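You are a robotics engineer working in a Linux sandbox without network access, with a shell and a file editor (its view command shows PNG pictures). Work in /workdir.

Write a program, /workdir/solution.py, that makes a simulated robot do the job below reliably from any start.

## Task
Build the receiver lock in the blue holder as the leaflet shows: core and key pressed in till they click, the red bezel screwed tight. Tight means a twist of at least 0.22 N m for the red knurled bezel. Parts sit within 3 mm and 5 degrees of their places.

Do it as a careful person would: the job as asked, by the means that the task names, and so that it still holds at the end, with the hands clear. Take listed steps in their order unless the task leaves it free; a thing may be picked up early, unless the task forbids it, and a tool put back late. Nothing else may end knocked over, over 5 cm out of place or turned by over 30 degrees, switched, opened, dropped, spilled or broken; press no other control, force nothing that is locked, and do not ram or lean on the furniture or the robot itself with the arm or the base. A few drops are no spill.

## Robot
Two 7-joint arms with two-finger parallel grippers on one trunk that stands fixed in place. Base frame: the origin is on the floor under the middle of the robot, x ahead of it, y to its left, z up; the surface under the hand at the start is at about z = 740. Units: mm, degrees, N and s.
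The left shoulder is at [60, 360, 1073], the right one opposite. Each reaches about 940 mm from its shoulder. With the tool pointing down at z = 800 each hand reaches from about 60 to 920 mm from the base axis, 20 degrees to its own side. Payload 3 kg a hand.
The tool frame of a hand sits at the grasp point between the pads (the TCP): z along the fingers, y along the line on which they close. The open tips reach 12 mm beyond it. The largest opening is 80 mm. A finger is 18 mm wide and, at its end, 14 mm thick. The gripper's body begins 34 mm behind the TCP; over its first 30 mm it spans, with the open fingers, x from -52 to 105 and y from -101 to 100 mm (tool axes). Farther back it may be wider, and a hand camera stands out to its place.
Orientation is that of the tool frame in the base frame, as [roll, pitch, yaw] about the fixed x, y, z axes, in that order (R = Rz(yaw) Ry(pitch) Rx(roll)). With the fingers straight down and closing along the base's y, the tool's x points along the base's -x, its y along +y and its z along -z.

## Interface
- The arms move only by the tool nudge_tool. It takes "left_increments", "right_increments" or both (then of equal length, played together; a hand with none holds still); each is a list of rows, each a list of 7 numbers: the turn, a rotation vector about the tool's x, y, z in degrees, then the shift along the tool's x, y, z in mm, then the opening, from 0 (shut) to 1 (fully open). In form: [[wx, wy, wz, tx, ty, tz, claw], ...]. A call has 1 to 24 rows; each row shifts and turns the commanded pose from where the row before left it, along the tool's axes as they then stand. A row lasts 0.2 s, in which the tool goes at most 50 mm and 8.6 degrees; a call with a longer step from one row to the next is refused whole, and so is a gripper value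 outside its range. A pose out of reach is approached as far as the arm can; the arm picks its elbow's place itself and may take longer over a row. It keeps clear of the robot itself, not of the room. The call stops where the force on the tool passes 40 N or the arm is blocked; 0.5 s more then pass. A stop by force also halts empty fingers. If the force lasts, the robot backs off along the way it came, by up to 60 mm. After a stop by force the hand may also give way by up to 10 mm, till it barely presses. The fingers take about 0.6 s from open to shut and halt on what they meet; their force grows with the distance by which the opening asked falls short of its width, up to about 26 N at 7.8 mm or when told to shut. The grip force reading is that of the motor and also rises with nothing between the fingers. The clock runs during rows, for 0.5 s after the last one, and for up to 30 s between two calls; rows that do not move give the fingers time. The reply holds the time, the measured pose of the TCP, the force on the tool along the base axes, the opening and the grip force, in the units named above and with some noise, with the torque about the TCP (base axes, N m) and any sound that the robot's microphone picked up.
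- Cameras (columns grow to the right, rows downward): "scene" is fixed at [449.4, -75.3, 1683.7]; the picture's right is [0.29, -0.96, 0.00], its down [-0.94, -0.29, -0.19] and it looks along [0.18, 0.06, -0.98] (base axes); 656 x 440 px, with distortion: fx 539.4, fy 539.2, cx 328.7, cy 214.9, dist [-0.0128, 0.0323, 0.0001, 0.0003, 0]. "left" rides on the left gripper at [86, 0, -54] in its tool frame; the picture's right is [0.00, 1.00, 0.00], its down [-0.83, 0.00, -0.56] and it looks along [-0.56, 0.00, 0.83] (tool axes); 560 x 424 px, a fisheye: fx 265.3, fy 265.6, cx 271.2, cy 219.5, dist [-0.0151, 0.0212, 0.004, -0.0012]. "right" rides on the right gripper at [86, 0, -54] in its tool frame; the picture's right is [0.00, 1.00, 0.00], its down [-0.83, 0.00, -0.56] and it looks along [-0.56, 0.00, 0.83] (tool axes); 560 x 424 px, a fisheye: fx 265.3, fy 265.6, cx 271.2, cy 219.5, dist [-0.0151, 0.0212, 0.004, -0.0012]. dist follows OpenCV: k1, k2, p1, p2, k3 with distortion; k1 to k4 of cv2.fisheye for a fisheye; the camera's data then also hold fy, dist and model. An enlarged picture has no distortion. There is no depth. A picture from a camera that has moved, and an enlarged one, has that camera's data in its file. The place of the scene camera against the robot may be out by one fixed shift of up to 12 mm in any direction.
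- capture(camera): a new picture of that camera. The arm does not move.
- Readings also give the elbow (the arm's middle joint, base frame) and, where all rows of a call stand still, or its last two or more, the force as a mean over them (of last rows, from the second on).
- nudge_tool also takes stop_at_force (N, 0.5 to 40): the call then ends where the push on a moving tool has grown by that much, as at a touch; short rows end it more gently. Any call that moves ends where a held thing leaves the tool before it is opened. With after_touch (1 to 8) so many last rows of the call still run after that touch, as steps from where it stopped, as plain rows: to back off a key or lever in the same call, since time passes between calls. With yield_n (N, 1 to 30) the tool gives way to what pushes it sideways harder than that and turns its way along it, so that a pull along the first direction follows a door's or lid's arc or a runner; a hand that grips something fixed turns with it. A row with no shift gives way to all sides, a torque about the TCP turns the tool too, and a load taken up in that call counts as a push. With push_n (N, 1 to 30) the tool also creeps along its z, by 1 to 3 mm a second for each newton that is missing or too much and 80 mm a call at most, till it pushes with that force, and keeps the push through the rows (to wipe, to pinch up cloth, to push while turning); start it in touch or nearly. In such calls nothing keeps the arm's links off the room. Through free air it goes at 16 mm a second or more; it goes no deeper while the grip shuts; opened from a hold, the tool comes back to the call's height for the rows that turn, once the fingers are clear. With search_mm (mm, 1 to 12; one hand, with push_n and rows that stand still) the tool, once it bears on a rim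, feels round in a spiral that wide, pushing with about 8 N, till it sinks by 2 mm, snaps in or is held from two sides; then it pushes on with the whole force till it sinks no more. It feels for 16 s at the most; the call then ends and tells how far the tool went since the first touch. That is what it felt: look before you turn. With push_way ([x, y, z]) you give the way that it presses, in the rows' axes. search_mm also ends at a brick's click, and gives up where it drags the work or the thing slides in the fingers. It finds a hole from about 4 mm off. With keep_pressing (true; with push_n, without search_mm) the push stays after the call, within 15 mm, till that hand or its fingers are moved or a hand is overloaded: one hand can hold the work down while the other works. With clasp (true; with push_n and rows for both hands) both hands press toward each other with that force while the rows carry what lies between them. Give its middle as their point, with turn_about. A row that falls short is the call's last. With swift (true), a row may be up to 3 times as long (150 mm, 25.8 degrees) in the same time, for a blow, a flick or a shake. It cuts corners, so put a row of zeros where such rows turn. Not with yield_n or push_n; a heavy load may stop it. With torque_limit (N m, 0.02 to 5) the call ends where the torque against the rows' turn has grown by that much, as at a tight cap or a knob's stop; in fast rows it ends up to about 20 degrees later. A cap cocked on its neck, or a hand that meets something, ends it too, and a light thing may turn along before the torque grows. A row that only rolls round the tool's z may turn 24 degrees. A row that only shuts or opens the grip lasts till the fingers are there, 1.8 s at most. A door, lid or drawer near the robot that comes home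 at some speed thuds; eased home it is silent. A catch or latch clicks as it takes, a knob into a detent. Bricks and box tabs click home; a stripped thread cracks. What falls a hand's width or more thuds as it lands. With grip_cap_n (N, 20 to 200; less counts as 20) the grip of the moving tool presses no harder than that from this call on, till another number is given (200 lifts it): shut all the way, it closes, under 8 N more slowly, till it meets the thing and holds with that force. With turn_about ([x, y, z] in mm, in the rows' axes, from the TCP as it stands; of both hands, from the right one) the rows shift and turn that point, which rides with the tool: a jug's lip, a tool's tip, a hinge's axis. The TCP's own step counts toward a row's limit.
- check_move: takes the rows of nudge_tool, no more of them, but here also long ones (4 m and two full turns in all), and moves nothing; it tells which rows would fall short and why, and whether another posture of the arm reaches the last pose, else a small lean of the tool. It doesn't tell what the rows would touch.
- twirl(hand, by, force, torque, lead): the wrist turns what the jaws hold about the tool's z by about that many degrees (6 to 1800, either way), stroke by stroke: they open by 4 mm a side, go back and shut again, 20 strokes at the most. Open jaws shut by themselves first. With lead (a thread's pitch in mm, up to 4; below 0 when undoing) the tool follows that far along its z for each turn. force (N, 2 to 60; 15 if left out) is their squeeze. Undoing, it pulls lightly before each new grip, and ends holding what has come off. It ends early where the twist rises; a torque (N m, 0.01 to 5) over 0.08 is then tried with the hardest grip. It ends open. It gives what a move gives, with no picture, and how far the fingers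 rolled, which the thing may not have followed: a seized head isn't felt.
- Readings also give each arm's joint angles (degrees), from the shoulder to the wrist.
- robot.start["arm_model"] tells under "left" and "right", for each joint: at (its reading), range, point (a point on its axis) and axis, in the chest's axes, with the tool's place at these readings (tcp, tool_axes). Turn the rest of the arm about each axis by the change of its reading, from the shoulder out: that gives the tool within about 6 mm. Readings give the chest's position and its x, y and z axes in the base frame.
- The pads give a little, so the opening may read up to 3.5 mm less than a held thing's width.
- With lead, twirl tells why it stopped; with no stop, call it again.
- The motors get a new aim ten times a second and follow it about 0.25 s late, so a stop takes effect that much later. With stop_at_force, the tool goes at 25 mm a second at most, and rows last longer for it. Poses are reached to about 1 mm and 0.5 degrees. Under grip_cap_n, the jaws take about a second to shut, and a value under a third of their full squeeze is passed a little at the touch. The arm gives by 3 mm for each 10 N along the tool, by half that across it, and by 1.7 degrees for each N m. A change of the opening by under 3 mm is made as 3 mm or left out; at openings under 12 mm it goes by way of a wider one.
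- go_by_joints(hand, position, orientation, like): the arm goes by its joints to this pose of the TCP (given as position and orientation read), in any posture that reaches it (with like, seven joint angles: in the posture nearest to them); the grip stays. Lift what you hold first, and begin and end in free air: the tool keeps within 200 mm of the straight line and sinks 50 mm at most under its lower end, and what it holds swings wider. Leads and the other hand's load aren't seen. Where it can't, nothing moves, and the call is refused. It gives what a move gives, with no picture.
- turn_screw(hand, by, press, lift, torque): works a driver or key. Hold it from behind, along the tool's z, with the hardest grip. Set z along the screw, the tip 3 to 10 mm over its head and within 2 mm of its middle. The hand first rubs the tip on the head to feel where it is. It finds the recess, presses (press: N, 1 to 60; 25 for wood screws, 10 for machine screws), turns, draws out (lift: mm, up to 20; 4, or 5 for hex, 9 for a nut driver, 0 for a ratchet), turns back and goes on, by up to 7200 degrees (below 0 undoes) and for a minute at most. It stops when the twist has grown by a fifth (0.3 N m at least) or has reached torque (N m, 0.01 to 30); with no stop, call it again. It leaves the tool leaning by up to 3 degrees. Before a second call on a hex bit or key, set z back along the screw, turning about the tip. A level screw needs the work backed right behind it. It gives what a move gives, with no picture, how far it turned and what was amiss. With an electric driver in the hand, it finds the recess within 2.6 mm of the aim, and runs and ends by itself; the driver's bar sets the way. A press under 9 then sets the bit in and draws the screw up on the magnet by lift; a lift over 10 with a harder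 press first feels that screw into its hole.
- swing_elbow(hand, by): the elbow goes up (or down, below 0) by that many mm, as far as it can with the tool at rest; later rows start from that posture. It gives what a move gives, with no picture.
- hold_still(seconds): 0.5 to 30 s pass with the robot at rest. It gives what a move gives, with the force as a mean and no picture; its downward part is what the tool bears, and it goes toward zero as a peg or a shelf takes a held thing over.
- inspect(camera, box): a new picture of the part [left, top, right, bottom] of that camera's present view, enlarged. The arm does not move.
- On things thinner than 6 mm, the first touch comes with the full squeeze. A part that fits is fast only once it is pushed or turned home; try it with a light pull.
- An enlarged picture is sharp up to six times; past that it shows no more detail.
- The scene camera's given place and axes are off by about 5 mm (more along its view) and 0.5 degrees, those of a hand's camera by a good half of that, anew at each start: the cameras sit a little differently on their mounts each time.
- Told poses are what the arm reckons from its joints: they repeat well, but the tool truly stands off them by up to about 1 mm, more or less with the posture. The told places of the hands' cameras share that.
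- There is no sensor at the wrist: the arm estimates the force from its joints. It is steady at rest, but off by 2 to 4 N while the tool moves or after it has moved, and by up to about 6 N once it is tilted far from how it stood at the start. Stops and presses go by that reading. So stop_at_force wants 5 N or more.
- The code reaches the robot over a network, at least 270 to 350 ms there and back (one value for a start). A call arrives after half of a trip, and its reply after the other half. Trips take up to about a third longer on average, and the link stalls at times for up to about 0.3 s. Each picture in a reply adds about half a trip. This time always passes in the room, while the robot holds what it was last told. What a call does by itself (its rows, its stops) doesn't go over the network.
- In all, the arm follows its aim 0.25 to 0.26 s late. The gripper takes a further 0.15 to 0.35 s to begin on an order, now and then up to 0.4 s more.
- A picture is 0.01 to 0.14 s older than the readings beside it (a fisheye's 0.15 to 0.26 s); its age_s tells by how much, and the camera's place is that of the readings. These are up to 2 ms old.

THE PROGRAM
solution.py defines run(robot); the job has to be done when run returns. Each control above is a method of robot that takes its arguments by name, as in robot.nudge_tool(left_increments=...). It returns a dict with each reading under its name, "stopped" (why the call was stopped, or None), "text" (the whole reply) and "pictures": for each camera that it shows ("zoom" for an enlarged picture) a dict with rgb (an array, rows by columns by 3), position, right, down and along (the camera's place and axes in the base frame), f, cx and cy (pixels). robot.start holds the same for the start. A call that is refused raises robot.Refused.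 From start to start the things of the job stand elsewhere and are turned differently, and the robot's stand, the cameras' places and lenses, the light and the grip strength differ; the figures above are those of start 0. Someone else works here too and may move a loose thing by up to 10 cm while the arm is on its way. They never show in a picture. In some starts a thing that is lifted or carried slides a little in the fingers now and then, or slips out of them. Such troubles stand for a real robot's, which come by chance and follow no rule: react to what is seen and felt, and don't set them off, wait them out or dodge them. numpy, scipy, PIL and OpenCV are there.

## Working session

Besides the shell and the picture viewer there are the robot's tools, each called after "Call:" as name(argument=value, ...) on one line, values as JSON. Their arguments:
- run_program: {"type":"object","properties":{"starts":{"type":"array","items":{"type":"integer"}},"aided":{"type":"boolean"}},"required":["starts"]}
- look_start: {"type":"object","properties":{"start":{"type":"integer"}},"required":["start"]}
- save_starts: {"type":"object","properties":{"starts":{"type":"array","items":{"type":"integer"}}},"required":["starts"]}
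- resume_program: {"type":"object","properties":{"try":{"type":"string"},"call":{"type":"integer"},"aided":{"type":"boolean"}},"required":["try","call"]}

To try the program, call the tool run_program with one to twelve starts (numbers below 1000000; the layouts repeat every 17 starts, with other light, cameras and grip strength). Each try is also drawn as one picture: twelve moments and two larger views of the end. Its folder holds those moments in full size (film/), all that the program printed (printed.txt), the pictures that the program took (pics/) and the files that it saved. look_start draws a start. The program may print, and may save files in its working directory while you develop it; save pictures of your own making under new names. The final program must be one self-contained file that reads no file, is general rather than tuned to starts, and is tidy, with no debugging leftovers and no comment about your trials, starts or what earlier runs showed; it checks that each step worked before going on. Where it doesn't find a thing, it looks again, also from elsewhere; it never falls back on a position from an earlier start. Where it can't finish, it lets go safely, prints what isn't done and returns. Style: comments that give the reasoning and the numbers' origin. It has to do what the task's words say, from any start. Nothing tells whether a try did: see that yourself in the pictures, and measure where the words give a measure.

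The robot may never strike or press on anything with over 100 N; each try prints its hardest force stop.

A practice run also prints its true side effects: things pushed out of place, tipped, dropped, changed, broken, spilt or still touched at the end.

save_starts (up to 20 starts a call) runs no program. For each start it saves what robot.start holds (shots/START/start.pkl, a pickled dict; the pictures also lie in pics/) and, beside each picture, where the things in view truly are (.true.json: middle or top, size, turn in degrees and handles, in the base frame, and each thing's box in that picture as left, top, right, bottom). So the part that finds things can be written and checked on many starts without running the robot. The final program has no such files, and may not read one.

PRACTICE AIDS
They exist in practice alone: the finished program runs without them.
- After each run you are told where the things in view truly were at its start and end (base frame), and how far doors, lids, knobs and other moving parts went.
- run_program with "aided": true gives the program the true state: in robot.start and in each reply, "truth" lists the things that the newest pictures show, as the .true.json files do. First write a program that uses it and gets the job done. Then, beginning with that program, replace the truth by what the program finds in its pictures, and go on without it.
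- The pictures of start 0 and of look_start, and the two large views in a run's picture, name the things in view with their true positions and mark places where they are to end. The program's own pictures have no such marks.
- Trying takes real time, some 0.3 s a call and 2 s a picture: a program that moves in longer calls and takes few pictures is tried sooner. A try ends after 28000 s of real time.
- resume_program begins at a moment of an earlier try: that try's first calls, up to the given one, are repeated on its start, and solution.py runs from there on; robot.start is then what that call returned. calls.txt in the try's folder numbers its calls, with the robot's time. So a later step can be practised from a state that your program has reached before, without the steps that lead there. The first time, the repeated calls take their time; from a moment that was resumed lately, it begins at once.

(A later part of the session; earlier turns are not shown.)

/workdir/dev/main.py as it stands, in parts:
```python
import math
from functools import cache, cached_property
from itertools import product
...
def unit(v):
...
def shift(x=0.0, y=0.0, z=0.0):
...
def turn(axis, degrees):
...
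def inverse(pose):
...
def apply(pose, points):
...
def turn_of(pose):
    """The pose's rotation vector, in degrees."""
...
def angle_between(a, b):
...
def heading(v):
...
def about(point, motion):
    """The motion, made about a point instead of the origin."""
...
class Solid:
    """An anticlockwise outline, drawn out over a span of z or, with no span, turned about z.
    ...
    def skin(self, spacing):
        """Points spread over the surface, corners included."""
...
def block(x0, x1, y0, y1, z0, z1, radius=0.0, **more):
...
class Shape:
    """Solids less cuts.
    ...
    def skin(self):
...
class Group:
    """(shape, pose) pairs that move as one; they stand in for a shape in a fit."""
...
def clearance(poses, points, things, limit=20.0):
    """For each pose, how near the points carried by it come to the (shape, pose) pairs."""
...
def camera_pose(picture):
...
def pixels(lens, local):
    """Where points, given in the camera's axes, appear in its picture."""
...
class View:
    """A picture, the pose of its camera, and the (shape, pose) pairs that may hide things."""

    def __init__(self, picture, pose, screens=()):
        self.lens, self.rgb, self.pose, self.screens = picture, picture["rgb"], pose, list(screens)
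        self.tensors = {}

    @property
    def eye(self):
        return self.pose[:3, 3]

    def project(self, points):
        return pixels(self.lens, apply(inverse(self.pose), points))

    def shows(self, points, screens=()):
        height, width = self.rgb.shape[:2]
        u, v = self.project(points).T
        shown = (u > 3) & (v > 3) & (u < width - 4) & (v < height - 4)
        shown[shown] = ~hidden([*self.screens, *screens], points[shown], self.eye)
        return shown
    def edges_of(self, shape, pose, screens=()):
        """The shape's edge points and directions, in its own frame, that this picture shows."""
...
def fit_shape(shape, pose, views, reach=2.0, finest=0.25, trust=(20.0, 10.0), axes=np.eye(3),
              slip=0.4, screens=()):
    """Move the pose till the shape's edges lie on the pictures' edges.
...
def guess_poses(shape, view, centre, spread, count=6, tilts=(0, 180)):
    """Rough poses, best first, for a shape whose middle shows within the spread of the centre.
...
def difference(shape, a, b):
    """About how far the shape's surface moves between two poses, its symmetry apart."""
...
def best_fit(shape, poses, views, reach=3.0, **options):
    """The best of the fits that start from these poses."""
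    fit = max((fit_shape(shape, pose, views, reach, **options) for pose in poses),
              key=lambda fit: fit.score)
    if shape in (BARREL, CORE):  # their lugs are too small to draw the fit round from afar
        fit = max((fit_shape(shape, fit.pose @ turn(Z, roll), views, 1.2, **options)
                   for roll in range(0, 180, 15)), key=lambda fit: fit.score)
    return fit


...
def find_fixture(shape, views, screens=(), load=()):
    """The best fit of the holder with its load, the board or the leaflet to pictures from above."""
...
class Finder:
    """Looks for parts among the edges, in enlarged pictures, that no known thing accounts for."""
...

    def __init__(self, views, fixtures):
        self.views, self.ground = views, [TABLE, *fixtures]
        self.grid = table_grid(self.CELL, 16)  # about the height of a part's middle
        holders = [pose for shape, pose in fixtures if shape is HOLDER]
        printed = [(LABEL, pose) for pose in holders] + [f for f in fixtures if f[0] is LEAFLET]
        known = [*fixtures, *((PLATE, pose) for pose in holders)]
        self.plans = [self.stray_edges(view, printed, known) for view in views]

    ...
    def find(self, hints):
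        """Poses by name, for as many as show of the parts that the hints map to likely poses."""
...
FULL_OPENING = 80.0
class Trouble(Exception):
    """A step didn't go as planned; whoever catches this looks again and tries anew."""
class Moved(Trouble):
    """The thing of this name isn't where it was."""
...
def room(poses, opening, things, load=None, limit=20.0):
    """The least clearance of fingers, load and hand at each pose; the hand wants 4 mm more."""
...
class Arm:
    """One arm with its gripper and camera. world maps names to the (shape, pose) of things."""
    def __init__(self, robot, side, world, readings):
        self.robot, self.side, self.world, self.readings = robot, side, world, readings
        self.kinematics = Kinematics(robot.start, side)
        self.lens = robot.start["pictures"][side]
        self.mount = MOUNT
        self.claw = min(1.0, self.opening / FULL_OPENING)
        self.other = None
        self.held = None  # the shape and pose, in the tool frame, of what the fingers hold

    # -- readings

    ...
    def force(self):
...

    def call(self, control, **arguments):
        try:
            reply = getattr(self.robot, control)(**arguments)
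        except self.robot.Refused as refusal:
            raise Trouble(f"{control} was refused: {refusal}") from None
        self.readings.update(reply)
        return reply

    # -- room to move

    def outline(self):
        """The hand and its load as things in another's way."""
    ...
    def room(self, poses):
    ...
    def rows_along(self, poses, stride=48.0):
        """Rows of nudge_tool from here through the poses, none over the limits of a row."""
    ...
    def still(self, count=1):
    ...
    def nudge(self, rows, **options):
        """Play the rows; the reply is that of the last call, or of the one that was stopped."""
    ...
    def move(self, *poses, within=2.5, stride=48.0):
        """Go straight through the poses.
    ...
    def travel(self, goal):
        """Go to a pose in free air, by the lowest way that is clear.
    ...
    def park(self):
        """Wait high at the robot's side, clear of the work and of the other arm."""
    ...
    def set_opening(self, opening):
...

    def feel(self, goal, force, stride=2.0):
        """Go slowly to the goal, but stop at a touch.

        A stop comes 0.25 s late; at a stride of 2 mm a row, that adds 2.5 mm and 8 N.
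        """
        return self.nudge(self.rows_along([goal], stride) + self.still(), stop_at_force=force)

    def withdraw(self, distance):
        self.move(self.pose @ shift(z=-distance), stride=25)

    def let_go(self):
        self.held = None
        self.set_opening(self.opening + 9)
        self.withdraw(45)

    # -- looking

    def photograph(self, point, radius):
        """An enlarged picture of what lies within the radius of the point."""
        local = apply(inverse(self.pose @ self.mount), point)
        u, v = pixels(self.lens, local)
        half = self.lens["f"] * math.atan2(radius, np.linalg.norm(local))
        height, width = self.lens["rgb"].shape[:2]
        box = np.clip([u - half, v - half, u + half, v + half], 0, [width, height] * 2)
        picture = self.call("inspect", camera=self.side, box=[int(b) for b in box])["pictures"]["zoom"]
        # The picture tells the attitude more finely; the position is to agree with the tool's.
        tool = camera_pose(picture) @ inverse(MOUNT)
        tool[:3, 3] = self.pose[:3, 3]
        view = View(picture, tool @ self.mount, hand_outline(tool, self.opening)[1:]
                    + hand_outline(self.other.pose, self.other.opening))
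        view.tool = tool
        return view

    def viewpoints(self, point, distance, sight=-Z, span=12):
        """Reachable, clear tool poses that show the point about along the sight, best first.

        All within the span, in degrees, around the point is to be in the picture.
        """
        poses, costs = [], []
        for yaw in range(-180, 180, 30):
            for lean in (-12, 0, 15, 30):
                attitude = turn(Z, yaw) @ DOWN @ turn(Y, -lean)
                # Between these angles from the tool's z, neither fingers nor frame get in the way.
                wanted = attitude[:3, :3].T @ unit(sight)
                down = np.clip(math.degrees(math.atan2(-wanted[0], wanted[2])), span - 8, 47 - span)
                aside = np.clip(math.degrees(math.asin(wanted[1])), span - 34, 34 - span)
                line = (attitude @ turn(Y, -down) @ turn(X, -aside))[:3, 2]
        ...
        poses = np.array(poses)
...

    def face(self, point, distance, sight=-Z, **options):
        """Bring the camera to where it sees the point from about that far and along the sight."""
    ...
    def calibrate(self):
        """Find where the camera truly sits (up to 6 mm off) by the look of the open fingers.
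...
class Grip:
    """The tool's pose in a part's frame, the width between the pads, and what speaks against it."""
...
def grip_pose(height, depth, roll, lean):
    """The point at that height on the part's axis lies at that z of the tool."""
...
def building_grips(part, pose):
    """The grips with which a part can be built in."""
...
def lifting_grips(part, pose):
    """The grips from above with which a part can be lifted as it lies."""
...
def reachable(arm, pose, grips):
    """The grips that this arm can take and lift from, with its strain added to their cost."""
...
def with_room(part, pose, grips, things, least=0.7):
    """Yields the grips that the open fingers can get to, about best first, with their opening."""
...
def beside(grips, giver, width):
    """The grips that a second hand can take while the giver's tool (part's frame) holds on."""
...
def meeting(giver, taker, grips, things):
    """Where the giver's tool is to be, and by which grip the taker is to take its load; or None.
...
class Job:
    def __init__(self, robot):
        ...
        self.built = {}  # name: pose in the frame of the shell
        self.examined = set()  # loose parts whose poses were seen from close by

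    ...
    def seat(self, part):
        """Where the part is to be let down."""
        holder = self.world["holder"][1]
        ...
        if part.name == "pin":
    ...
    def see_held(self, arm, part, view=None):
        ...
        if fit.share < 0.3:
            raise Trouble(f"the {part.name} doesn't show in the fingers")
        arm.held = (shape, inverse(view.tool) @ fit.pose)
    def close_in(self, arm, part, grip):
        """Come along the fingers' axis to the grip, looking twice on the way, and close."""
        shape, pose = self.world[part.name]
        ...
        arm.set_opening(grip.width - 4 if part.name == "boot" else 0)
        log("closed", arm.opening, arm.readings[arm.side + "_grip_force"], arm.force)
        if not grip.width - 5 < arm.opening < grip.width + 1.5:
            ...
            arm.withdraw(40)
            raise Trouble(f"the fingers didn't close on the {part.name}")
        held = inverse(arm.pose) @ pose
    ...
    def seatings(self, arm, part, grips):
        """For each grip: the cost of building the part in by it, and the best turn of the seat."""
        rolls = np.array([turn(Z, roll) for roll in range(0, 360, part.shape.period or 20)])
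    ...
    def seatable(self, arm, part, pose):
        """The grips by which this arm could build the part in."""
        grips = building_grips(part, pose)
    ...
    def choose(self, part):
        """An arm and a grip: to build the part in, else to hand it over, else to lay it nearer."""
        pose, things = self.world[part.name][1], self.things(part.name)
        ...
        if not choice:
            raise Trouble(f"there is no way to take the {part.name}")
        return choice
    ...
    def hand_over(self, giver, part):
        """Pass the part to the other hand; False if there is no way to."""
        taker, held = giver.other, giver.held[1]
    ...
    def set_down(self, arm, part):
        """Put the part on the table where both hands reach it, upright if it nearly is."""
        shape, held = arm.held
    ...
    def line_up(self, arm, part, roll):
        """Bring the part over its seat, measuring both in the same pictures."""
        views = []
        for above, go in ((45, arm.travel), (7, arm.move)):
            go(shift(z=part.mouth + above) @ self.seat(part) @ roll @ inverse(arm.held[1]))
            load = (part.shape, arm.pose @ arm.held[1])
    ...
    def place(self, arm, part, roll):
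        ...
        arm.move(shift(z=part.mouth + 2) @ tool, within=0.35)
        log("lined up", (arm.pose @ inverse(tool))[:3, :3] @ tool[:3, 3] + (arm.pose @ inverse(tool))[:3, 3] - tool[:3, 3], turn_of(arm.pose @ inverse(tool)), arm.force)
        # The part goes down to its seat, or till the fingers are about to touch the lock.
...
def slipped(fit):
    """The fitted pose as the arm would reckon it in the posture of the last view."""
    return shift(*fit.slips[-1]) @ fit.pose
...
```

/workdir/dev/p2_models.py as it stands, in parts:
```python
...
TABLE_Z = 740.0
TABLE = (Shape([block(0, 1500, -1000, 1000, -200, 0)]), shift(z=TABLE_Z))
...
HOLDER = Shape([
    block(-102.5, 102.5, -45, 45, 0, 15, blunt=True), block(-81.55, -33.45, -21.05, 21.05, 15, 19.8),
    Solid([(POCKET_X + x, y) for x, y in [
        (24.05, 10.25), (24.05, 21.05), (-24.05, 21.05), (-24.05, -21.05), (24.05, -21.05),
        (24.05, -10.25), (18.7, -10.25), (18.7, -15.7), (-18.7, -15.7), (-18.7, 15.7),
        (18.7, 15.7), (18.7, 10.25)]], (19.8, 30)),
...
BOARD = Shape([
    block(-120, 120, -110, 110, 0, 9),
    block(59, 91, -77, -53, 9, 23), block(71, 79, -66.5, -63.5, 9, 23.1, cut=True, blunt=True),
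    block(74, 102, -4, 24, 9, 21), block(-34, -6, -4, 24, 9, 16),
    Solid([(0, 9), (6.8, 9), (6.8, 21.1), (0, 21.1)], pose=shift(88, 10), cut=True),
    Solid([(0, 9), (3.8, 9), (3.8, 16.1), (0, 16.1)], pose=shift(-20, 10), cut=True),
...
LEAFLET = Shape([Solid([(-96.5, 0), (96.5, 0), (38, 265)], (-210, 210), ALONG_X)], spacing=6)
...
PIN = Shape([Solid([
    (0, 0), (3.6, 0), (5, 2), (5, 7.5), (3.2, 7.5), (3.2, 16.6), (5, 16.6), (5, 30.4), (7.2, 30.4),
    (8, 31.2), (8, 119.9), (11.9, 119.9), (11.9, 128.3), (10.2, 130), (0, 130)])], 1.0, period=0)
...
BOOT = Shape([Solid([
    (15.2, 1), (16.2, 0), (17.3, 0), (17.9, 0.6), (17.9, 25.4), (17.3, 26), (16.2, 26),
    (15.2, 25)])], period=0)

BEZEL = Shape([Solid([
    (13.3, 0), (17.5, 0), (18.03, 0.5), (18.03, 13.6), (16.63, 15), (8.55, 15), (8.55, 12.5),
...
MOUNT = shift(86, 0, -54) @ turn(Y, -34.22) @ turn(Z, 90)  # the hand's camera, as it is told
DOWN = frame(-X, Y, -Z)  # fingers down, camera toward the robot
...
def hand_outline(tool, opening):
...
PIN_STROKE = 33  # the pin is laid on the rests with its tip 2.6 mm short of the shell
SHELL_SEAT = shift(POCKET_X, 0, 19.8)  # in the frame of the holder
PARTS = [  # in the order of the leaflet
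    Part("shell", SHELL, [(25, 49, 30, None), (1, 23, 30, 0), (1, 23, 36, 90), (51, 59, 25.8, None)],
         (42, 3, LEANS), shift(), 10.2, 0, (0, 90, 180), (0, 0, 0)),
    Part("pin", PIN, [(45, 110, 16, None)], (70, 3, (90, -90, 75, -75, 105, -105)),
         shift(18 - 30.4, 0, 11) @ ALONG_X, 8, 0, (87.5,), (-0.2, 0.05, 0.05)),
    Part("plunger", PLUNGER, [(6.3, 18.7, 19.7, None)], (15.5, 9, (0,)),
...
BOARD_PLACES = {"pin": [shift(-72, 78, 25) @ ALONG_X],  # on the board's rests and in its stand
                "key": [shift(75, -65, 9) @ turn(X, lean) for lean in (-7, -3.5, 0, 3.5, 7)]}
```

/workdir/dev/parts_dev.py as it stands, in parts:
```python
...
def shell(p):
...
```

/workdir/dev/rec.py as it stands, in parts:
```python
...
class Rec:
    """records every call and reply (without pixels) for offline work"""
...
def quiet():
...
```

```bash
cd /workdir; cp dev/p7_job.py tmp/p7_old.py; python3 - <<'E'
s=open('dev/p5_arm.py').read()
s=s.replace('''        self.held = None  # the shape and pose, in the tool frame, of what the fingers hold
''','''        self.held = None  # the shape and pose, in the tool frame, of what the fingers hold
        self.clicks = 0  # how many were heard during this arm's calls
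''')
s=s.replace('''        self.readings.update(reply)
        return reply
''','''        self.readings.update(reply)
        self.clicks += any(sound in str(reply.get("heard")) for sound in ("snap", "click"))
        if reply.get("heard") or reply["stopped"]: log("call", control, self.side, reply["time_s"], reply.get("heard"), str(reply["stopped"])[:110])
        return reply
''')
s=s.replace('''    def call(self, control''','''    @property
    def is_gripping(self):
        return self.opening > 2.5 and self.readings[self.side + "_grip_force"] > 0.7

    def call(self, control''')
a=s.index('    def feel('); b=s.index('    # -- looking')
s=s[:a]+'''    def feel(self, goal, force, stride=2.0):
        """Go slowly to the goal, but stop at a touch; returns whether there was one.

        A stop comes 0.25 s late; at a stride of 2 mm a row, that adds 2.5 mm and 8 N.
        """
        stopped = self.nudge(self.rows_along([goal], stride) + self.still(),
                             stop_at_force=force)["stopped"]
        if stopped and "left the tool" in stopped:
            raise Trouble(stopped)
        return bool(stopped)

    def feel_along(self, way, force, stride=2.0):
        """The same by a vector, with no aim sideways that would work against a bore's walls."""
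        return self.feel(shift(*way) @ self.pose, force, stride)

    def sneak(self, goal, back, *distances):
        """Near the goal in legs that end so far back from it, each aimed anew.

        A joint that changes its way sticks at first, so one long leg would stray by up to 2 mm.
        """
        for distance in distances:
            leg = shift(*(distance * back)) @ goal
            if self.feel(leg, 10, stride=3) and self.feel(leg, 8, stride=1):
                raise Trouble(f"the {self.side} hand met something")

    def relax(self):
        """Take back a push; the arm gives by 3 mm for each 10 N."""
        self.feel_along(0.25 * max(0, self.force[2] - 3) * Z, 30)

    def withdraw(self, distance):
        self.move(self.pose @ shift(z=-distance), stride=25)

    def let_go(self):
        self.held = None
        self.set_opening(self.opening + 9)
        self.withdraw(45)

'''+s[b:]
a=s.index('    def photograph('); b=s.index('    def viewpoints')
s=s[:a]+'''    def view_of(self, picture):
        # The picture tells the attitude more finely; the position is to agree with the tool's.
        tool = camera_pose(picture) @ inverse(MOUNT)
        tool[:3, 3] = self.pose[:3, 3]
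        view = View(picture, tool @ self.mount,
                    hand_outline(tool, self.opening)[1:] + self.other.outline()[:3])
        view.tool = tool
        return view

    def capture(self):
        return self.view_of(self.call("capture", camera=self.side)["pictures"][self.side])

    def photograph(self, point, radius):
        """An enlarged picture of what lies within the radius of the point."""
        local = apply(inverse(self.pose @ self.mount), point)
        u, v = pixels(self.lens, local)
        half = self.lens["f"] * math.atan2(radius, np.linalg.norm(local))
        height, width = self.lens["rgb"].shape[:2]
        box = np.clip([u - half, v - half, u + half, v + half], 0, [width, height] * 2)
        return self.view_of(self.call("inspect", camera=self.side,
                                      box=[int(b) for b in box])["pictures"]["zoom"])

'''+s[b:]
s=s.replace('''        return fit''','''        log("calibrated", self.side, fit.share, (inverse(MOUNT) @ self.mount)[:3, 3])''')
open('dev/p5_arm.py','w').write(s)

s=open('dev/p2_models.py').read()
s=s.replace("(70, 3, (90,","(66, 3, (90,")
s=s.replace('''BEZEL = Shape''','''BOOT_GRIP = 33.3  # this opening holds the boot with 2 N and makes it oval by 0.8 mm a side
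GRIPPED_BOOT = Shape([
    Solid([((r + 0.7) * math.cos(a), (r - 0.8) * math.sin(a)) for a in np.arange(60) * np.pi / 30],
          span, cut=r < 16) for r, span in ((17.9, (0, 26)), (15.2, (-0.1, 26.1)))])

BEZEL = Shape''')
open('dev/p2_models.py','w').write(s)
E
cat > dev/p7_scene.py <<'E'
# ----------------------------------------------------------------------------
# Keeping track of where things are
# ----------------------------------------------------------------------------

# Where the right and the left camera look in a survey; each takes in a square of 480 mm.
STATIONS = [((690, -170), (700, 230)), ((520, -200), (520, 200)), ((760, -60), (740, 380))]
UNSEEN = (Shape([block(820, 1100, -300, 300, 0, 270)], spacing=6), shift(z=TABLE_Z))
LEVEL = (0.2, 0.2, 3)  # how far, in degrees, a thing that stands on the table may be out


def middle_of(thing):
    return apply(thing[1], thing[0].middle)


def gap_between(thing, other):
    return clearance(thing[1], thing[0].skin[::9], [other], limit=50)[0]


def slipped(fit):
    """The fitted pose as the arm would reckon it in the posture of the last view."""
    return shift(*fit.slips[-1]) @ fit.pose


class Scene:
    """The arms, and what their cameras have shown."""

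    def __init__(self, robot):
        # Till the leaflet has been found, the far side of the table is kept clear of.
        self.world, readings = {"table": TABLE, "leaflet": UNSEEN}, dict(robot.start)
        self.arms = [Arm(robot, side, self.world, readings) for side in ("right", "left")]
        self.arms[0].other, self.arms[1].other = self.arms[1], self.arms[0]
        self.built = {}  # for each part that was let go in the lock: its pose in the shell's frame
        self.examined = set()  # loose parts whose poses were seen from close by
        self.troubles = 0  # after each, things are looked at from somewhere else

    def things(self, *but):
        return [thing for name, thing in self.world.items() if name not in but]

    def bearing(self):
        return turn(Z, (0, 35, -35)[self.troubles % 3])[:3, 0]

    # -- the lock as far as it is built

    def home(self, part):
        """The part's pose in the finished lock."""
        if part.name == "shell":
            return self.world["holder"][1] @ SHELL_SEAT
        # Lugs and blade go by the notches as they stand, which have 3 degrees of play.
        guide = self.built.get({"core": "barrel", "key": "core"}.get(part.name), np.eye(4))
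        return self.world["shell"][1] @ part.seat @ turn(Z, heading(guide[:3, 0]))

    def seat(self, part):
        """Where the part is to be let down."""
        if part.name == "pin":
            return self.world["holder"][1] @ SHELL_SEAT @ part.seat @ shift(z=PIN_STROKE)
        return self.home(part)

    def put_in(self, part, pose):
        self.world[part.name] = (part.shape, pose)
        self.built[part.name] = inverse(self.world["shell"][1]) @ pose

    def put_lock(self, shell):
        for name, pose in self.built.items():
            self.world[name] = (self.world[name][0], shell @ pose)

    def put_holder(self, pose):
        if self.built:
            self.put_lock(pose @ inverse(self.world["holder"][1]) @ self.world["shell"][1])
        self.world["holder"] = (HOLDER, pose)

    def load(self, base, *but):
        """The shapes and poses of the parts that are built in, in the frame of the base."""
        return [(self.world[name][0], inverse(self.world[base][1]) @ self.world[name][1])
                for name in self.built if name not in ("plunger", *but)]

    def see_lock(self, views, but=None):
        """Measure where the holder is, and then the lock, which has play in it."""
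        old, screens = self.world["holder"][1], [self.world[but]] if but else []
        fit = fit_shape(Group([(HOLDER, np.eye(4)), *self.load("holder", but)]), old, views, reach=5,
                        finest=0.4, trust=(LEVEL, 3), screens=screens)
        log("holder", fit.share, fit.length, fit.pose[:3, 3] - old[:3, 3], turn_of(fit.pose @ inverse(old)))
        if fit.share < 0.28:
            shot(views[-1], [(HOLDER, fit.pose)], "moved")
            raise Moved("the holder isn't where it was")
        self.put_holder(slipped(fit))
        if self.load("holder", but):
            old = self.world["shell"][1]
            screens += [self.world[name] for name in ("holder", "pin") if name in self.world]
            fit = fit_shape(Group(self.load("shell", "pin", but)), old, views, reach=1.5,
                            trust=((0.4, 0.4, 2), 1), screens=screens)
            log("lock", fit.share, fit.pose[:3, 3] - old[:3, 3], turn_of(fit.pose @ inverse(old)))
            self.put_lock(slipped(fit))

    def review(self, arm, part):
        """Measure the pose of a part that was let go in the lock; None if it doesn't show there."""
        slant = 18 if part.name in ("pin", "plunger") else 42  # the plunger lies deep in the bore
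        sight = math.tan(math.radians(slant)) * self.bearing() - Z
        middle = apply(self.seat(part) @ shift(z=-15 * (part.name == "pin")), part.shape.middle)
        arm.other.park()
        arm.face(middle, 130 + part.shape.radius, sight)
        view = arm.photograph(middle, max(45, part.shape.radius + 25))
        self.see_lock([view], part.name)
        home, lean = self.home(part), 6 if part.name == "boot" else 1
        options = dict(trust=((lean, lean, 8), (0.6, 0.6, 3)), axes=home[:3, :3], slip=0.05,
                       screens=self.things("table", "leaflet", part.name))
        top = PIN_STROKE + 6 if part.name == "pin" else part.mouth + 2
        fits = [fit_shape(part.shape, home @ shift(z=z), [view], 2, **options)
                for z in np.arange(0, top, 2.5)]
        pose = max(fits, key=lambda fit: fit.share * min(fit.length, 30)).pose
        fit = best_fit(part.shape, [pose], [view], 1.5, **options)
        log("review", fit.share, fit.length, (inverse(home) @ fit.pose)[:3, 3], turn_of(inverse(home) @ fit.pose), [round(float(f.share), 2) for f in fits], truth(arm, part.name))
        shot(view, [(part.shape, fit.pose)] + options["screens"], "review", 1)
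        return fit.pose if fit.share > 0.36 else None

    # -- loose things

    def survey(self, part):
        """Look over the table from high above, from more places till the part and holder show."""
        wide, tiles = [], []
        for stations in STATIONS:
            for arm, station in zip(self.arms, stations):
                point = np.array([*station, TABLE_Z]) + 50 * (self.bearing() - X)
                arm.other.park()
                arm.face(point, 430, span=25)
                views = [arm.capture()] + [arm.photograph(point + (*offset, 0), 135)
                                           for offset in product((-105, 105), repeat=2)]
                for view in views:
                    view.grey = np.median([tile.rgb[::8, ::8] for tile in views[1:]], axis=(0, 1, 2))
                    view.screens += arm.outline()[3:]
                wide, tiles = wide + views[:1], tiles + views[1:]
            if self.find_fixtures(wide + tiles) and self.find_parts(tiles, part):
                return
        raise Moved(f"the holder or the {part.name} is nowhere to be seen")

    def find_fixtures(self, views):
        """Find leaflet, board and holder; returns whether the holder was found."""
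        leaflet = find_fixture(LEAFLET, views)
        if leaflet.share > 0.18:
            self.world["leaflet"] = (LEAFLET, leaflet.pose)
        board = find_fixture(BOARD, views, [self.world["leaflet"]])
        if board.share > 0.3:
            self.world["board"] = (BOARD, board.pose)
        holder = find_fixture(HOLDER, views, [self.world["leaflet"]], self.load("holder"))
        if holder.share > 0.3:
            self.put_holder(holder.pose)
        log("fixtures", *[(round(float(f.share), 2), f.pose[:2, 3].round().tolist(), round(heading(f.pose[:3, 0]))) for f in (leaflet, board, holder)])
        return holder.share > 0.3

    def find_parts(self, tiles, wanted):
        """Find the loose parts; returns whether the wanted one is accounted for."""
        carried = any(arm.held for arm in self.arms)
        loose = [part for part in PARTS if part.name not in self.built
                 and not (carried and part is wanted)]
        hints = {part: [self.world[part.name][1]] if part.name in self.world else [] for part in loose}
        if "board" in self.world:
            for part in loose:
                hints[part] += [self.world["board"][1] @ pose for pose in BOARD_PLACES.get(part.name, ())]
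        finder = Finder(tiles, self.things("table", *(part.name for part in loose)))
        found = finder.find(hints)
        for part in loose:
            if part.name in found:
                self.world[part.name] = (part.shape, found[part.name])
                log("at", part.name, middle_of(self.world[part.name]), found[part.name][:3, 2])
        self.examined.clear()
        return wanted not in loose or wanted.name in found

    def examine(self, part):
        """Find a loose part's pose from close by, from above and aslant, and that of its ground."""
        shape, pose = self.world[part.name]
        middle = apply(pose, shape.middle)
        arm = self.arms[int(middle[1] > 0)]
        arm.other.park()
        views = []
        for sight in (-Z, 0.75 * self.bearing() - Z):
            arm.face(middle, 150 + shape.radius, sight)
            views.append(arm.photograph(middle, shape.radius + 20))
        for name in {"board", "holder", "leaflet"} & set(self.world):
            if gap_between((shape, pose), self.world[name]) < 20:
                fit = fit_shape(*self.world[name], views, reach=5, finest=0.6, trust=((0.1, 0.1, 0.5), 3),
                                screens=[(shape, pose)])
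                log("near", name, fit.share, fit.length, fit.pose[:3, 3] - self.world[name][1][:3, 3])
                if fit.share > 0.4 and fit.length > 40 and name != "holder":
                    self.world[name] = (self.world[name][0], fit.pose)
        poses = [pose] + [guess for view in views for guess in guess_poses(shape, view, middle, 12, 3)]
        fit = best_fit(shape, poses, views, screens=self.things("table", part.name))
        log("examined", part.name, fit.share, apply(fit.pose, shape.middle), fit.pose[:3, 2], truth(arm, part.name))
        for view in views: shot(view, [(shape, fit.pose)] + self.things("table", part.name), "examine")
        if fit.share < 0.3:
            raise Moved(f"the {part.name} isn't where it was")
        if shape is BOOT and fit.pose[2, 2] < 0:  # its ends are alike
            fit.pose = fit.pose @ about(shape.middle, turn(X, 180))
        self.world[part.name] = (shape, fit.pose)
        self.examined.add(part.name)

    def see_held(self, arm, part, view=None):
        """Measure how the part sits in the fingers, where it may have slid or swung."""
        old = arm.held[1]
        shape = GRIPPED_BOOT if part.shape is BOOT else part.shape
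        view = view or arm.photograph(apply(arm.pose @ old, shape.middle), shape.radius + 12)
        if not shape.period or part.shape is BOOT:  # round parts are kept square to the pads
            old = old @ turn(Z, heading(old[1, :3]) - 90)

        def fit_from(pose):
            return fit_shape(shape, view.tool @ pose, [view], reach=2.5, slip=0.05,
                             trust=((1.5, 6, 6), (1.5, 0.3, 2)), axes=view.tool[:3, :3])

        fit = fit_from(old)
        slid = max((fit_from(shift(x, 0, z) @ turn(Y, swing) @ old) for x, z, swing in
                    [(0, z, 0) for z in (-4, 4, 8, 12, 16)] + [(x, 0, 0) for x in (-8, -4, 4, 8)]
                    + [(0, 0, swing) for swing in (-36, -24, -12, 12, 24, 36)]),
                   key=lambda fit: fit.score)
        log("held", fit.share, slid.share, apply(inverse(view.tool) @ fit.pose, shape.middle) - apply(old, shape.middle), turn_of(inverse(view.tool) @ fit.pose @ inverse(old)), arm.opening, arm.readings[arm.side + "_grip_force"])
        if slid.share > fit.share + 0.05:
            fit = slid
            log("SLID", apply(inverse(view.tool) @ fit.pose, shape.middle) - apply(old, shape.middle), turn_of(inverse(view.tool) @ fit.pose @ inverse(old)))
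        shot(view, [(shape, fit.pose)], "held")
        if not arm.is_gripping or fit.share < 0.25:
            raise Trouble(f"the {part.name} doesn't show in the fingers")
        arm.held = (part.shape, inverse(view.tool) @ fit.pose)
E
git -C /workdir status >/dev/null 2>&1; rm dev/p7_job.py
cat > dev/p8_job.py <<'E'
# ----------------------------------------------------------------------------
# The job
# ----------------------------------------------------------------------------


class Job(Scene):
    """Builds the lock, part by part."""

    def __init__(self, robot):
        super().__init__(robot)
        self.builder = self.arms[0]  # the arm that last worked on the lock
        self.fast = set()  # the parts that have clicked or were screwed tight

    # -- taking

    def seatings(self, arm, part, grips):
        """For each grip: the cost of building the part in by it, and the best turn of the seat."""
        period = part.shape.period
        rolls = np.array([[turn(Z, roll - (0 if period else heading(grip.pose[:3, 1])))
                           for roll in range(0, 360, period or 15)] for grip in grips])
        tools = (self.seat(part) @ rolls @ np.array([grip.pose for grip in grips])[:, None])
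        # Grips that differ only by a turn about a round part's axis give the same tool poses.
        tools, back = np.unique(tools.reshape(-1, 4, 4).round(4) + 0.0, axis=0, return_inverse=True)
        steep = np.flatnonzero(tools[:, 2, 2] < -0.75)
        costs = np.full(len(tools), np.inf)
        if len(steep):
            low, high = (shift(z=z) @ tools[steep] for z in (part.drop, part.mouth + 45))
            joints, strain = arm.strain(np.vstack([low, high]))
            gap = room(low, grips[0].width + 6, self.things(part.name), limit=1)
            costs[steep] = strain.reshape(2, -1).max(axis=0) + np.where(gap > 0.2, 0, np.inf) \
                + 8 * (1 + low[:, 2, 2]) + np.abs(joints[:len(low), 6] - arm.joints[6]) / 400
        costs = costs[back.ravel()].reshape(len(grips), -1)
        return costs.min(axis=1), rolls[np.arange(len(grips)), costs.argmin(axis=1)]

    def seatable(self, arm, part, pose):
        """The grips by which this arm could build the part in."""
        grips = building_grips(part, pose)
        return [Grip(grip.pose, grip.width, grip.cost + cost)
                for grip, cost in zip(grips, self.seatings(arm, part, grips)[0]) if cost < np.inf]

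    def choose(self, part):
        """An arm and a grip: to build the part in, else to hand it over, else to lay it nearer."""
        pose, things = self.world[part.name][1], self.things(part.name)

        def best(options):
            options = [(grip.cost, k, arm, grip) for k, (arm, grip) in enumerate(options) if grip]
            return min(options)[2:] if options else None

        def first(arm, grips, wanted=lambda grip: True):
            return arm, next(filter(wanted, with_room(part, pose, grips, things)), None)

        final = {arm: self.seatable(arm, part, pose) for arm in self.arms}
        choice = best(first(arm, reachable(arm, pose, [
            grip for grip in final[arm] if (pose @ grip.pose)[2, 2] < -0.7])) for arm in self.arms)
        if choice and choice[1].cost < 6:
            return choice
        grips = lifting_grips(part, pose)
        grips = {arm: reachable(arm, pose, grips) for arm in self.arms}
        if abs(part.hold[2][0]) > 45 or pose[2, 2] < 0.8:
            choice = best(first(arm, grips[arm], lambda grip, arm=arm: beside(
                final[arm.other], grip.pose, grip.width)) for arm in self.arms
                if final[arm.other]) or choice
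        choice = choice or best(first(arm, grips[arm]) for arm in self.arms)
        if not choice:
            raise Trouble(f"there is no way to take the {part.name}")
        return choice

    def close_in(self, arm, part, grip):
        """Come along the fingers' axis to the grip, looking twice on the way, and close."""
        shape, pose = self.world[part.name]
        arm.set_opening(max(grip.opening, min(grip.opening + 20, 45)))
        views = []
        for back, go in ((70, arm.travel), (30, arm.move)):
            go(pose @ grip.pose @ shift(z=-back))
            views.append(arm.photograph(apply(pose, shape.middle), shape.radius + 8))
            fit = fit_shape(shape, pose, views, reach=3, trust=(3, 3), slip=0.2,
                            screens=self.things("table", part.name))
            log("aim", fit.share, apply(fit.pose, shape.middle) - apply(pose, shape.middle), turn_of(fit.pose @ inverse(pose)))
            shot(views[-1], [(shape, fit.pose)], "aim")
            if fit.share < 0.3:
                self.examined.discard(part.name)
                raise Trouble(f"the {part.name} isn't as it was")
            pose = slipped(fit)
            self.world[part.name] = (shape, pose)
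            if back == 70:
                arm.set_opening(grip.opening)
        self.examined.discard(part.name)
        goal = pose @ grip.pose
        arm.sneak(goal, -goal[:3, 2], 22, 13, 6, 2.5, 0)
        log("at grip", (inverse(goal) @ arm.pose)[:3, 3], arm.force)
        held = inverse(arm.pose) @ pose
        arm.set_opening(BOOT_GRIP if shape is BOOT else 0)
        log("closed", arm.opening, arm.readings[arm.side + "_grip_force"], arm.force)
        if not (arm.is_gripping and grip.width - 4 < arm.opening < grip.width + 1.5):
            arm.set_opening(grip.opening)
            raise Trouble(f"the fingers didn't close on the {part.name}")
        held[1, 3] -= apply(held, grip.pose[2, 3] * Z)[1]  # closing has brought it to the middle
        arm.held = (shape, held)
        del self.world[part.name]

    def pick_up(self, part):
        for other in PARTS:  # the fingers may have to pass close by the neighbours
            if other.name in set(self.world) - set(self.built) - self.examined \
                    and gap_between(self.world[part.name], self.world[other.name]) < 22:
                self.examine(other)
        arm, grip = self.choose(part)
        log("pick", part.name, arm.side, grip.cost, grip.opening, grip.pose[:3, 3], grip.pose[:3, 2])
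        arm.other.park()
        pose = self.world[part.name][1]
        self.close_in(arm, part, grip)
        up = pose[:3, 2] if pose[2, 2] > 0.99 else Z  # the key has to be drawn along its slot
        if arm.feel_along(30 * up, 15, stride=5):
            self.world[part.name] = (part.shape, arm.pose @ arm.held[1])
            arm.let_go()
            raise Trouble(f"the {part.name} is caught")
        self.see_held(arm, part)

    def hand_over(self, giver, part):
        """Pass the part to the other hand; False if there is no way to."""
        taker, held = giver.other, giver.held[1]
        grips = beside(self.seatable(taker, part, giver.pose @ held), inverse(held), giver.opening + 1)
        plan = grips and meeting(giver, taker, grips, self.things())
        if not plan:
            return False
        log("meet", plan[0][:3, 3], plan[0][:3, 2], plan[1].cost, (plan[0] @ held @ plan[1].pose)[:3, 2])
        giver.travel(plan[0])
        self.see_held(giver, part)
        if difference(part.shape, held, giver.held[1]) > 3:
            raise Trouble(f"the {part.name} has slid")
        # A round part's own frame is set anew at each look; the grip goes by the one before.
        pose = giver.pose @ giver.held[1] @ turn(Z, 0 if part.shape.period else
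                                                 heading((inverse(giver.held[1]) @ held)[:3, 0]))
        self.world[part.name] = (part.shape, pose)
        try:
            self.close_in(taker, part, plan[1])
        finally:
            self.world.pop(part.name, None)
        giver.let_go()
        giver.park()
        self.see_held(taker, part)
        return True

    def set_down(self, arm, part):
        """Put the part on the table where both hands reach it, upright if it nearly is."""
        shape, held = arm.held
        pose = arm.pose @ held
        lean = angle_between(pose[:3, 2], Z)
        stance = min(part.stances, key=lambda s: abs(s - lean))
        pose = turn(unit(np.cross(Z, pose[:3, 2])), stance - lean) @ pose
        pose[:3, 3] = -pose[:3, :3] @ shape.middle
        pose[2, 3] += TABLE_Z - apply(pose, shape.skin)[:, 2].min()
        things = self.things("table")
        spots = np.array([shift(x, y) for x in range(440, 620, 30) for y in range(-120, 121, 30)])
        free = clearance(spots, apply(pose, shape.skin[::8]), things, limit=45)
        spot = spots[np.argmax(free - np.hypot(spots[:, 0, 3] - 540, spots[:, 1, 3]) / 20)]
        tools = np.array([spot @ turn(Z, yaw) @ pose @ inverse(held) for yaw in range(0, 360, 20)])
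        joints, strain = arm.strain(tools)
        strain += np.abs(joints - arm.joints).max(axis=1) / 150
        strain[room(tools, arm.opening + 8, things) < 5] = np.inf
        tool = tools[strain.argmin()]
        log("set down", part.name, tool[:3, 3], tool[:3, 2], stance)
        arm.other.park()
        arm.travel(shift(z=20) @ tool)
        arm.feel(shift(z=4) @ tool, 8, stride=3)
        arm.feel_along(-5 * Z, 6, stride=0.7)
        self.world[part.name] = (shape, arm.pose @ held)
        arm.let_go()

    def pass_on(self, arm, part):
        """Bring the held part one step nearer to being built in."""
        self.see_held(arm, part)
        grip = Grip(inverse(arm.held[1]), arm.opening)
        cost, roll = self.seatings(arm, part, [grip])
        lean = angle_between(-grip.pose[:3, 2], Z)
        log("seating", cost[0], lean)
        if cost[0] < np.inf and min(abs(lean - wanted) for wanted in part.hold[2]) < 9:
            self.insert(arm, part, roll[0])
        elif not self.hand_over(arm, part):
            self.set_down(arm, part)

    # -- building in

    def line_up(self, arm, part, roll):
        """Bring the part over its seat, measuring both in the same pictures.

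        Returns the pose of the tool at which the part would be in its seat.
        """
        seated = self.seat(part) @ roll @ inverse(arm.held[1])
        arm.travel(shift(z=part.mouth + 45) @ seated)
        views = []
        for radius in (75, part.shape.radius + 20):
            if views:
                arm.sneak(shift(z=part.mouth) @ seated, Z, 20, 14, 9)
            mouth = apply(shift(z=part.mouth) @ self.seat(part), part.shape.middle * (part.name == "pin"))
            views.append(arm.photograph((middle_of(arm.outline()[3]) + mouth) / 2, radius))
            old = arm.held[1]
            self.see_held(arm, part, views[-1])
            if difference(part.shape, old, arm.held[1]) > 3:
                raise Trouble(f"the {part.name} has slid")
            views[-1].screens.append((part.shape, views[-1].tool @ arm.held[1]))
            self.see_lock(views)
            shot(views[-1], [self.world[n] for n in ("holder", *self.built)], "target")
            seated = self.seat(part) @ roll @ inverse(arm.held[1])
        arm.sneak(shift(z=part.mouth) @ seated, Z, 6, 3.5, 2)
        log("lined up", apply(arm.pose @ arm.held[1], 0 * Z) - self.seat(part)[:3, 3] - part.mouth * Z, turn_of(arm.pose @ inverse(seated)), arm.force)
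        return seated

    def insert(self, arm, part, roll):
        arm.other.park()
        self.builder = arm
        seated = self.line_up(arm, part, roll)

        def height():
            return arm.pose[2, 3] - seated[2, 3]

        # The part goes down to its seat, or till the fingers are about to touch the lock.
        heights = np.arange(0, part.mouth, 0.5)
        gaps = room([shift(z=z) @ seated for z in heights], arm.opening + 1, self.things(), limit=1)
        free = heights[gaps < 1].max(initial=-0.5) + 0.5
        stop = max(free, {"boot": 14, "bezel": 5, "core": 4, "key": 4}.get(part.name, 2))
        for stride in (1.5, 0.7):  # the second go makes sure that a touch was one
            if not arm.feel_along((stop - height()) * Z, 7, stride):
                break
        log("lowered", stop, arm.pose[:3, 3] - seated[:3, 3], arm.force)
        if height() > stop + 2:
            arm.feel_along((part.mouth + 25 - height()) * Z, 20, stride=4)
            raise Trouble(f"the {part.name} didn't go in")
        if part.name in ("shell", "pin", "bezel"):
            arm.feel_along(-4 * Z, 6, stride=0.6)
            log("down", arm.pose[:3, 3] - seated[:3, 3], arm.force)
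        if part.name in ("core", "key"):
            self.press(arm, part)
            log("pressed", arm.pose[:3, 3] - seated[:3, 3], arm.force)
        arm.relax()
        self.put_in(part, self.seat(part))
        arm.let_go()

    def press(self, arm, part):
        """Press down by 5 N more at a time till it clicks; that takes up to about 25 N."""
        clicks = arm.clicks
        for _ in range(14):
            stopped = arm.feel_along(-1.5 * Z, 30, stride=0.75)
            log("press", arm.pose[2, 3], arm.force)
            if arm.clicks > clicks:
                self.fast.add(part.name)
            if stopped or arm.clicks > clicks or arm.force[2] > 31:
                break

    def stand_over(self, arm, poses, opening):
        """Bring the empty hand 35 mm over the easiest of these poses that have room; returns it."""
        poses = np.array(poses)
        joints, strain = arm.strain(poses)
        costs = strain + np.abs(joints - arm.joints).max(axis=1) / 200
        costs[room(poses, opening, self.things(), limit=1) < 0.5] = np.inf
        if costs.min() == np.inf:
            raise Trouble(f"the {arm.side} hand can't get to the lock")
        arm.other.park()
        arm.set_opening(opening)
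        arm.travel(shift(z=35) @ poses[costs.argmin()])
        return poses[costs.argmin()]

    def push_pin(self, arm, distance):
        """Slide the pin along the rests with the shut fingers till its shoulder meets the shell.

        The holder would slide at about 15 N, so the push ends at 7 N.
        """
        holder = self.world["holder"][1]
        end = apply(inverse(holder) @ self.world["pin"][1], PIN.high * Z)[0]
        # The fingertips stay 3 mm over the rail; their sides start 5 mm behind the pin's head.
        start = self.stand_over(arm, [holder @ shift(end + side + 5, 0, 34) @ turn(Z, yaw) @ DOWN
                                      for yaw, side in ((0, 8.6), (180, 8.6))], 0)
        way = -holder[:3, 0]
        arm.sneak(start, Z, 12, 4, 0)
        arm.feel(shift(*(max(distance, 1) * way)) @ start, 8)
        arm.feel(shift(*((distance + 9) * way)) @ start, 7, stride=0.5)
        log("pushed", distance, (arm.pose - start)[:3, 3] @ way, arm.force)
        arm.move(shift(*(-5 * way)) @ arm.pose)
        arm.withdraw(60)
        arm.set_opening(FULL_OPENING)

    def tighten(self, arm, part):
        """Screw the bezel down its thread, which has a pitch of 2 mm, till it is tight."""
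        axis = self.home(part)
        height = (inverse(axis) @ self.world["bezel"][1])[2, 3] + part.hold[0]
        start = self.stand_over(arm, [axis @ grip_pose(height, part.hold[1], roll, 0)
                                      for roll in range(0, 360, 20)], 46)
        arm.sneak(start, Z, 20)
        view = arm.photograph(axis[:3, 3], 45)
        self.see_lock([view])
        start = self.home(part) @ inverse(axis) @ start
        arm.sneak(start, Z, 13, 8, 3.5, 0)
        for _ in range(3):
            reply = arm.call("twirl", hand=arm.side, by=900, force=20, torque=BEZEL_TORQUE, lead=2)
            log("twirl", reply["fingers rolled"], reply["strokes"], arm.pose[:3, 3] - start[:3, 3], arm.force, arm.opening)
            if reply["stopped"]:
                break
        if "torque asked" in (reply["stopped"] or ""):
            self.fast.add(part.name)
        arm.let_go()

    def check(self, part):
        """Whether the part that was let go in the lock is home; if not, do what it needs."""
        arm = self.builder
        pose = self.review(arm, part)
        if pose is None:
            raise Trouble(f"the {part.name} doesn't show in the lock")
        self.put_in(part, pose)
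        height = (inverse(self.home(part)) @ pose)[2, 3]
        if height < 1.3 and (part.name in self.fast or part.name not in ("core", "bezel", "key")):
            self.put_in(part, pose if part.name == "shell" else self.world["shell"][1] @ part.seat
                        @ turn(Z, heading(self.built[part.name][:3, 0]) if part.shape.period else 0))
            return True
        if part.name == "pin":
            self.push_pin(arm, height)
        elif part.name == "bezel" and height < 5.5:
            self.tighten(arm, part)
        else:  # it is taken out and put in anew
            del self.built[part.name]
            self.examined.add(part.name)
            raise Trouble(f"the {part.name} stands {height:.1f} mm too high")
        return False

    # -- the whole

    def recover(self):
        """Get clear after a trouble, and note what has left the fingers."""
        self.troubles += 1
        for arm in sorted(self.arms, key=lambda arm: bool(arm.held)):
            if arm.held and not arm.is_gripping:
                arm.held = None
            if arm.room(arm.pose)[0] < 12:
                arm.feel(arm.pose @ shift(z=-40), 20, stride=5)

    def build(self, part):
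        """Take the steps that the part's state calls for till it is built in, or give up."""
        limit, stale = self.troubles + 10, "holder" not in self.world
        for _ in range(60):
            carrier = next((arm for arm in self.arms if arm.held), None)
            try:
                for arm in self.arms:
                    if arm.mount is MOUNT:
                        arm.calibrate()
                if stale or not (carrier or part.name in self.world):
                    self.survey(part)
                    stale = False
                elif carrier:
                    self.pass_on(carrier, part)
                elif part.name in self.built:
                    if self.check(part):
                        return True
                elif part.name in self.examined:
                    self.pick_up(part)
                else:
                    self.examine(part)
            except Trouble as trouble:
                print(f"{part.name}: {trouble}")
                log("TROUBLE", truth(self.arms[0], part.name, True))
                stale = stale or isinstance(trouble, Moved)
                with suppress(Trouble):
                    self.recover()
                if self.troubles >= limit:
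                    break
        return False

    def clear_hands(self, part):
        for arm in self.arms:
            with suppress(Trouble):
                if arm.held:
                    self.set_down(arm, part)
            with suppress(Trouble):
                arm.park()


def run(robot):
    job = Job(robot)
    for k, part in enumerate(PARTS):
        log("=====", part.name, job.arms[0].readings["time_s"]); checkpoint(job, part.name)
        if not job.build(part):
            print("Not built in:", ", ".join(left.name for left in PARTS[k:]))
            break
    else:
        print("The lock is built.")
    job.clear_hands(part)
E
sed -i 's/^from functools import cache, cached_property/from contextlib import suppress\nfrom functools import cache, cached_property/' dev/p1_geometry.py
sed -i 's/^SHELL_SEAT = /BEZEL_TORQUE = 0.3  # N m; 0.22 is asked for\nSHELL_SEAT = /' dev/p2_models.py
cat > dev/p9_dev.py <<'E'
import time as _time, pickle as _pickle
_T0=_time.time(); _N=[0]
def log(*a):
    print(f"[{_time.time()-_T0:4.0f}]",*[round(float(x),2) if isinstance(x,float) else x for x in a])
def shot(view,items,tag,only=99):
    im=(255*(view.rgb[...,::-1]/255.)**0.7).astype(np.uint8)
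    for n,(sh,pose) in enumerate(items[:only]):
        P,T=view.edges_of(sh,pose,[i for i in items if i[0] is not sh])
        for u in view.project(apply(pose,P)): cv2.circle(im,(int(u[0]*16),int(u[1]*16)),10,(0,255,0) if n==0 else (255,160,0),-1,cv2.LINE_AA,4)
    _N[0]+=1; cv2.imwrite(f"s{_N[0]:03d}_{tag}.jpg",im); print(f"    s{_N[0]:03d}_{tag} c{CALLS[0]}")
CALLS=[0]
def truth(arm,name,fresh=False):
    if 'truth' not in arm.readings: return ''
    T=arm.call('capture',camera='scene')['truth'] if fresh else arm.readings['truth']
    return [(t['centre'],t['tilt'],t['yaw']) for t in T if t['name'].endswith(name)]
def checkpoint(job,name):
    _pickle.dump(({k:v[1] for k,v in job.world.items()},job.built,job.fast,job.examined,job.arms.index(job.builder),[(a.mount,a.claw,a.held and a.held[1]) for a in job.arms]),open(name+'.pkl','wb')); log('SAVED',name,'calls',CALLS[0])
E
python3 - <<'E'
s=open('/workdir/dev/rec.py').read()
s=s.replace("            s.n+=1\n","            s.n+=1\n            import main; main.CALLS[0]=s.n\n")
open('/workdir/dev/rec.py','w').write(s)
E
cat > dev/go.py <<'E'
import main,traceback
from rec import Rec,quiet
def go(robot):
    quiet()
    try: main.run(Rec(robot))
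    except Exception: print(traceback.format_exc())
E
cat > solution.py <<'E'
import sys; sys.path.insert(0,'/workdir/dev')
from go import go
def run(robot): go(robot)
E
python3 dev/build.py; python3 -c "
import sys; sys.path.insert(0,'dev'); import main"; python3 -m pyflakes dev/main.py 2>&1 | head
```

```text
python3.13: No module named pyflakes
```

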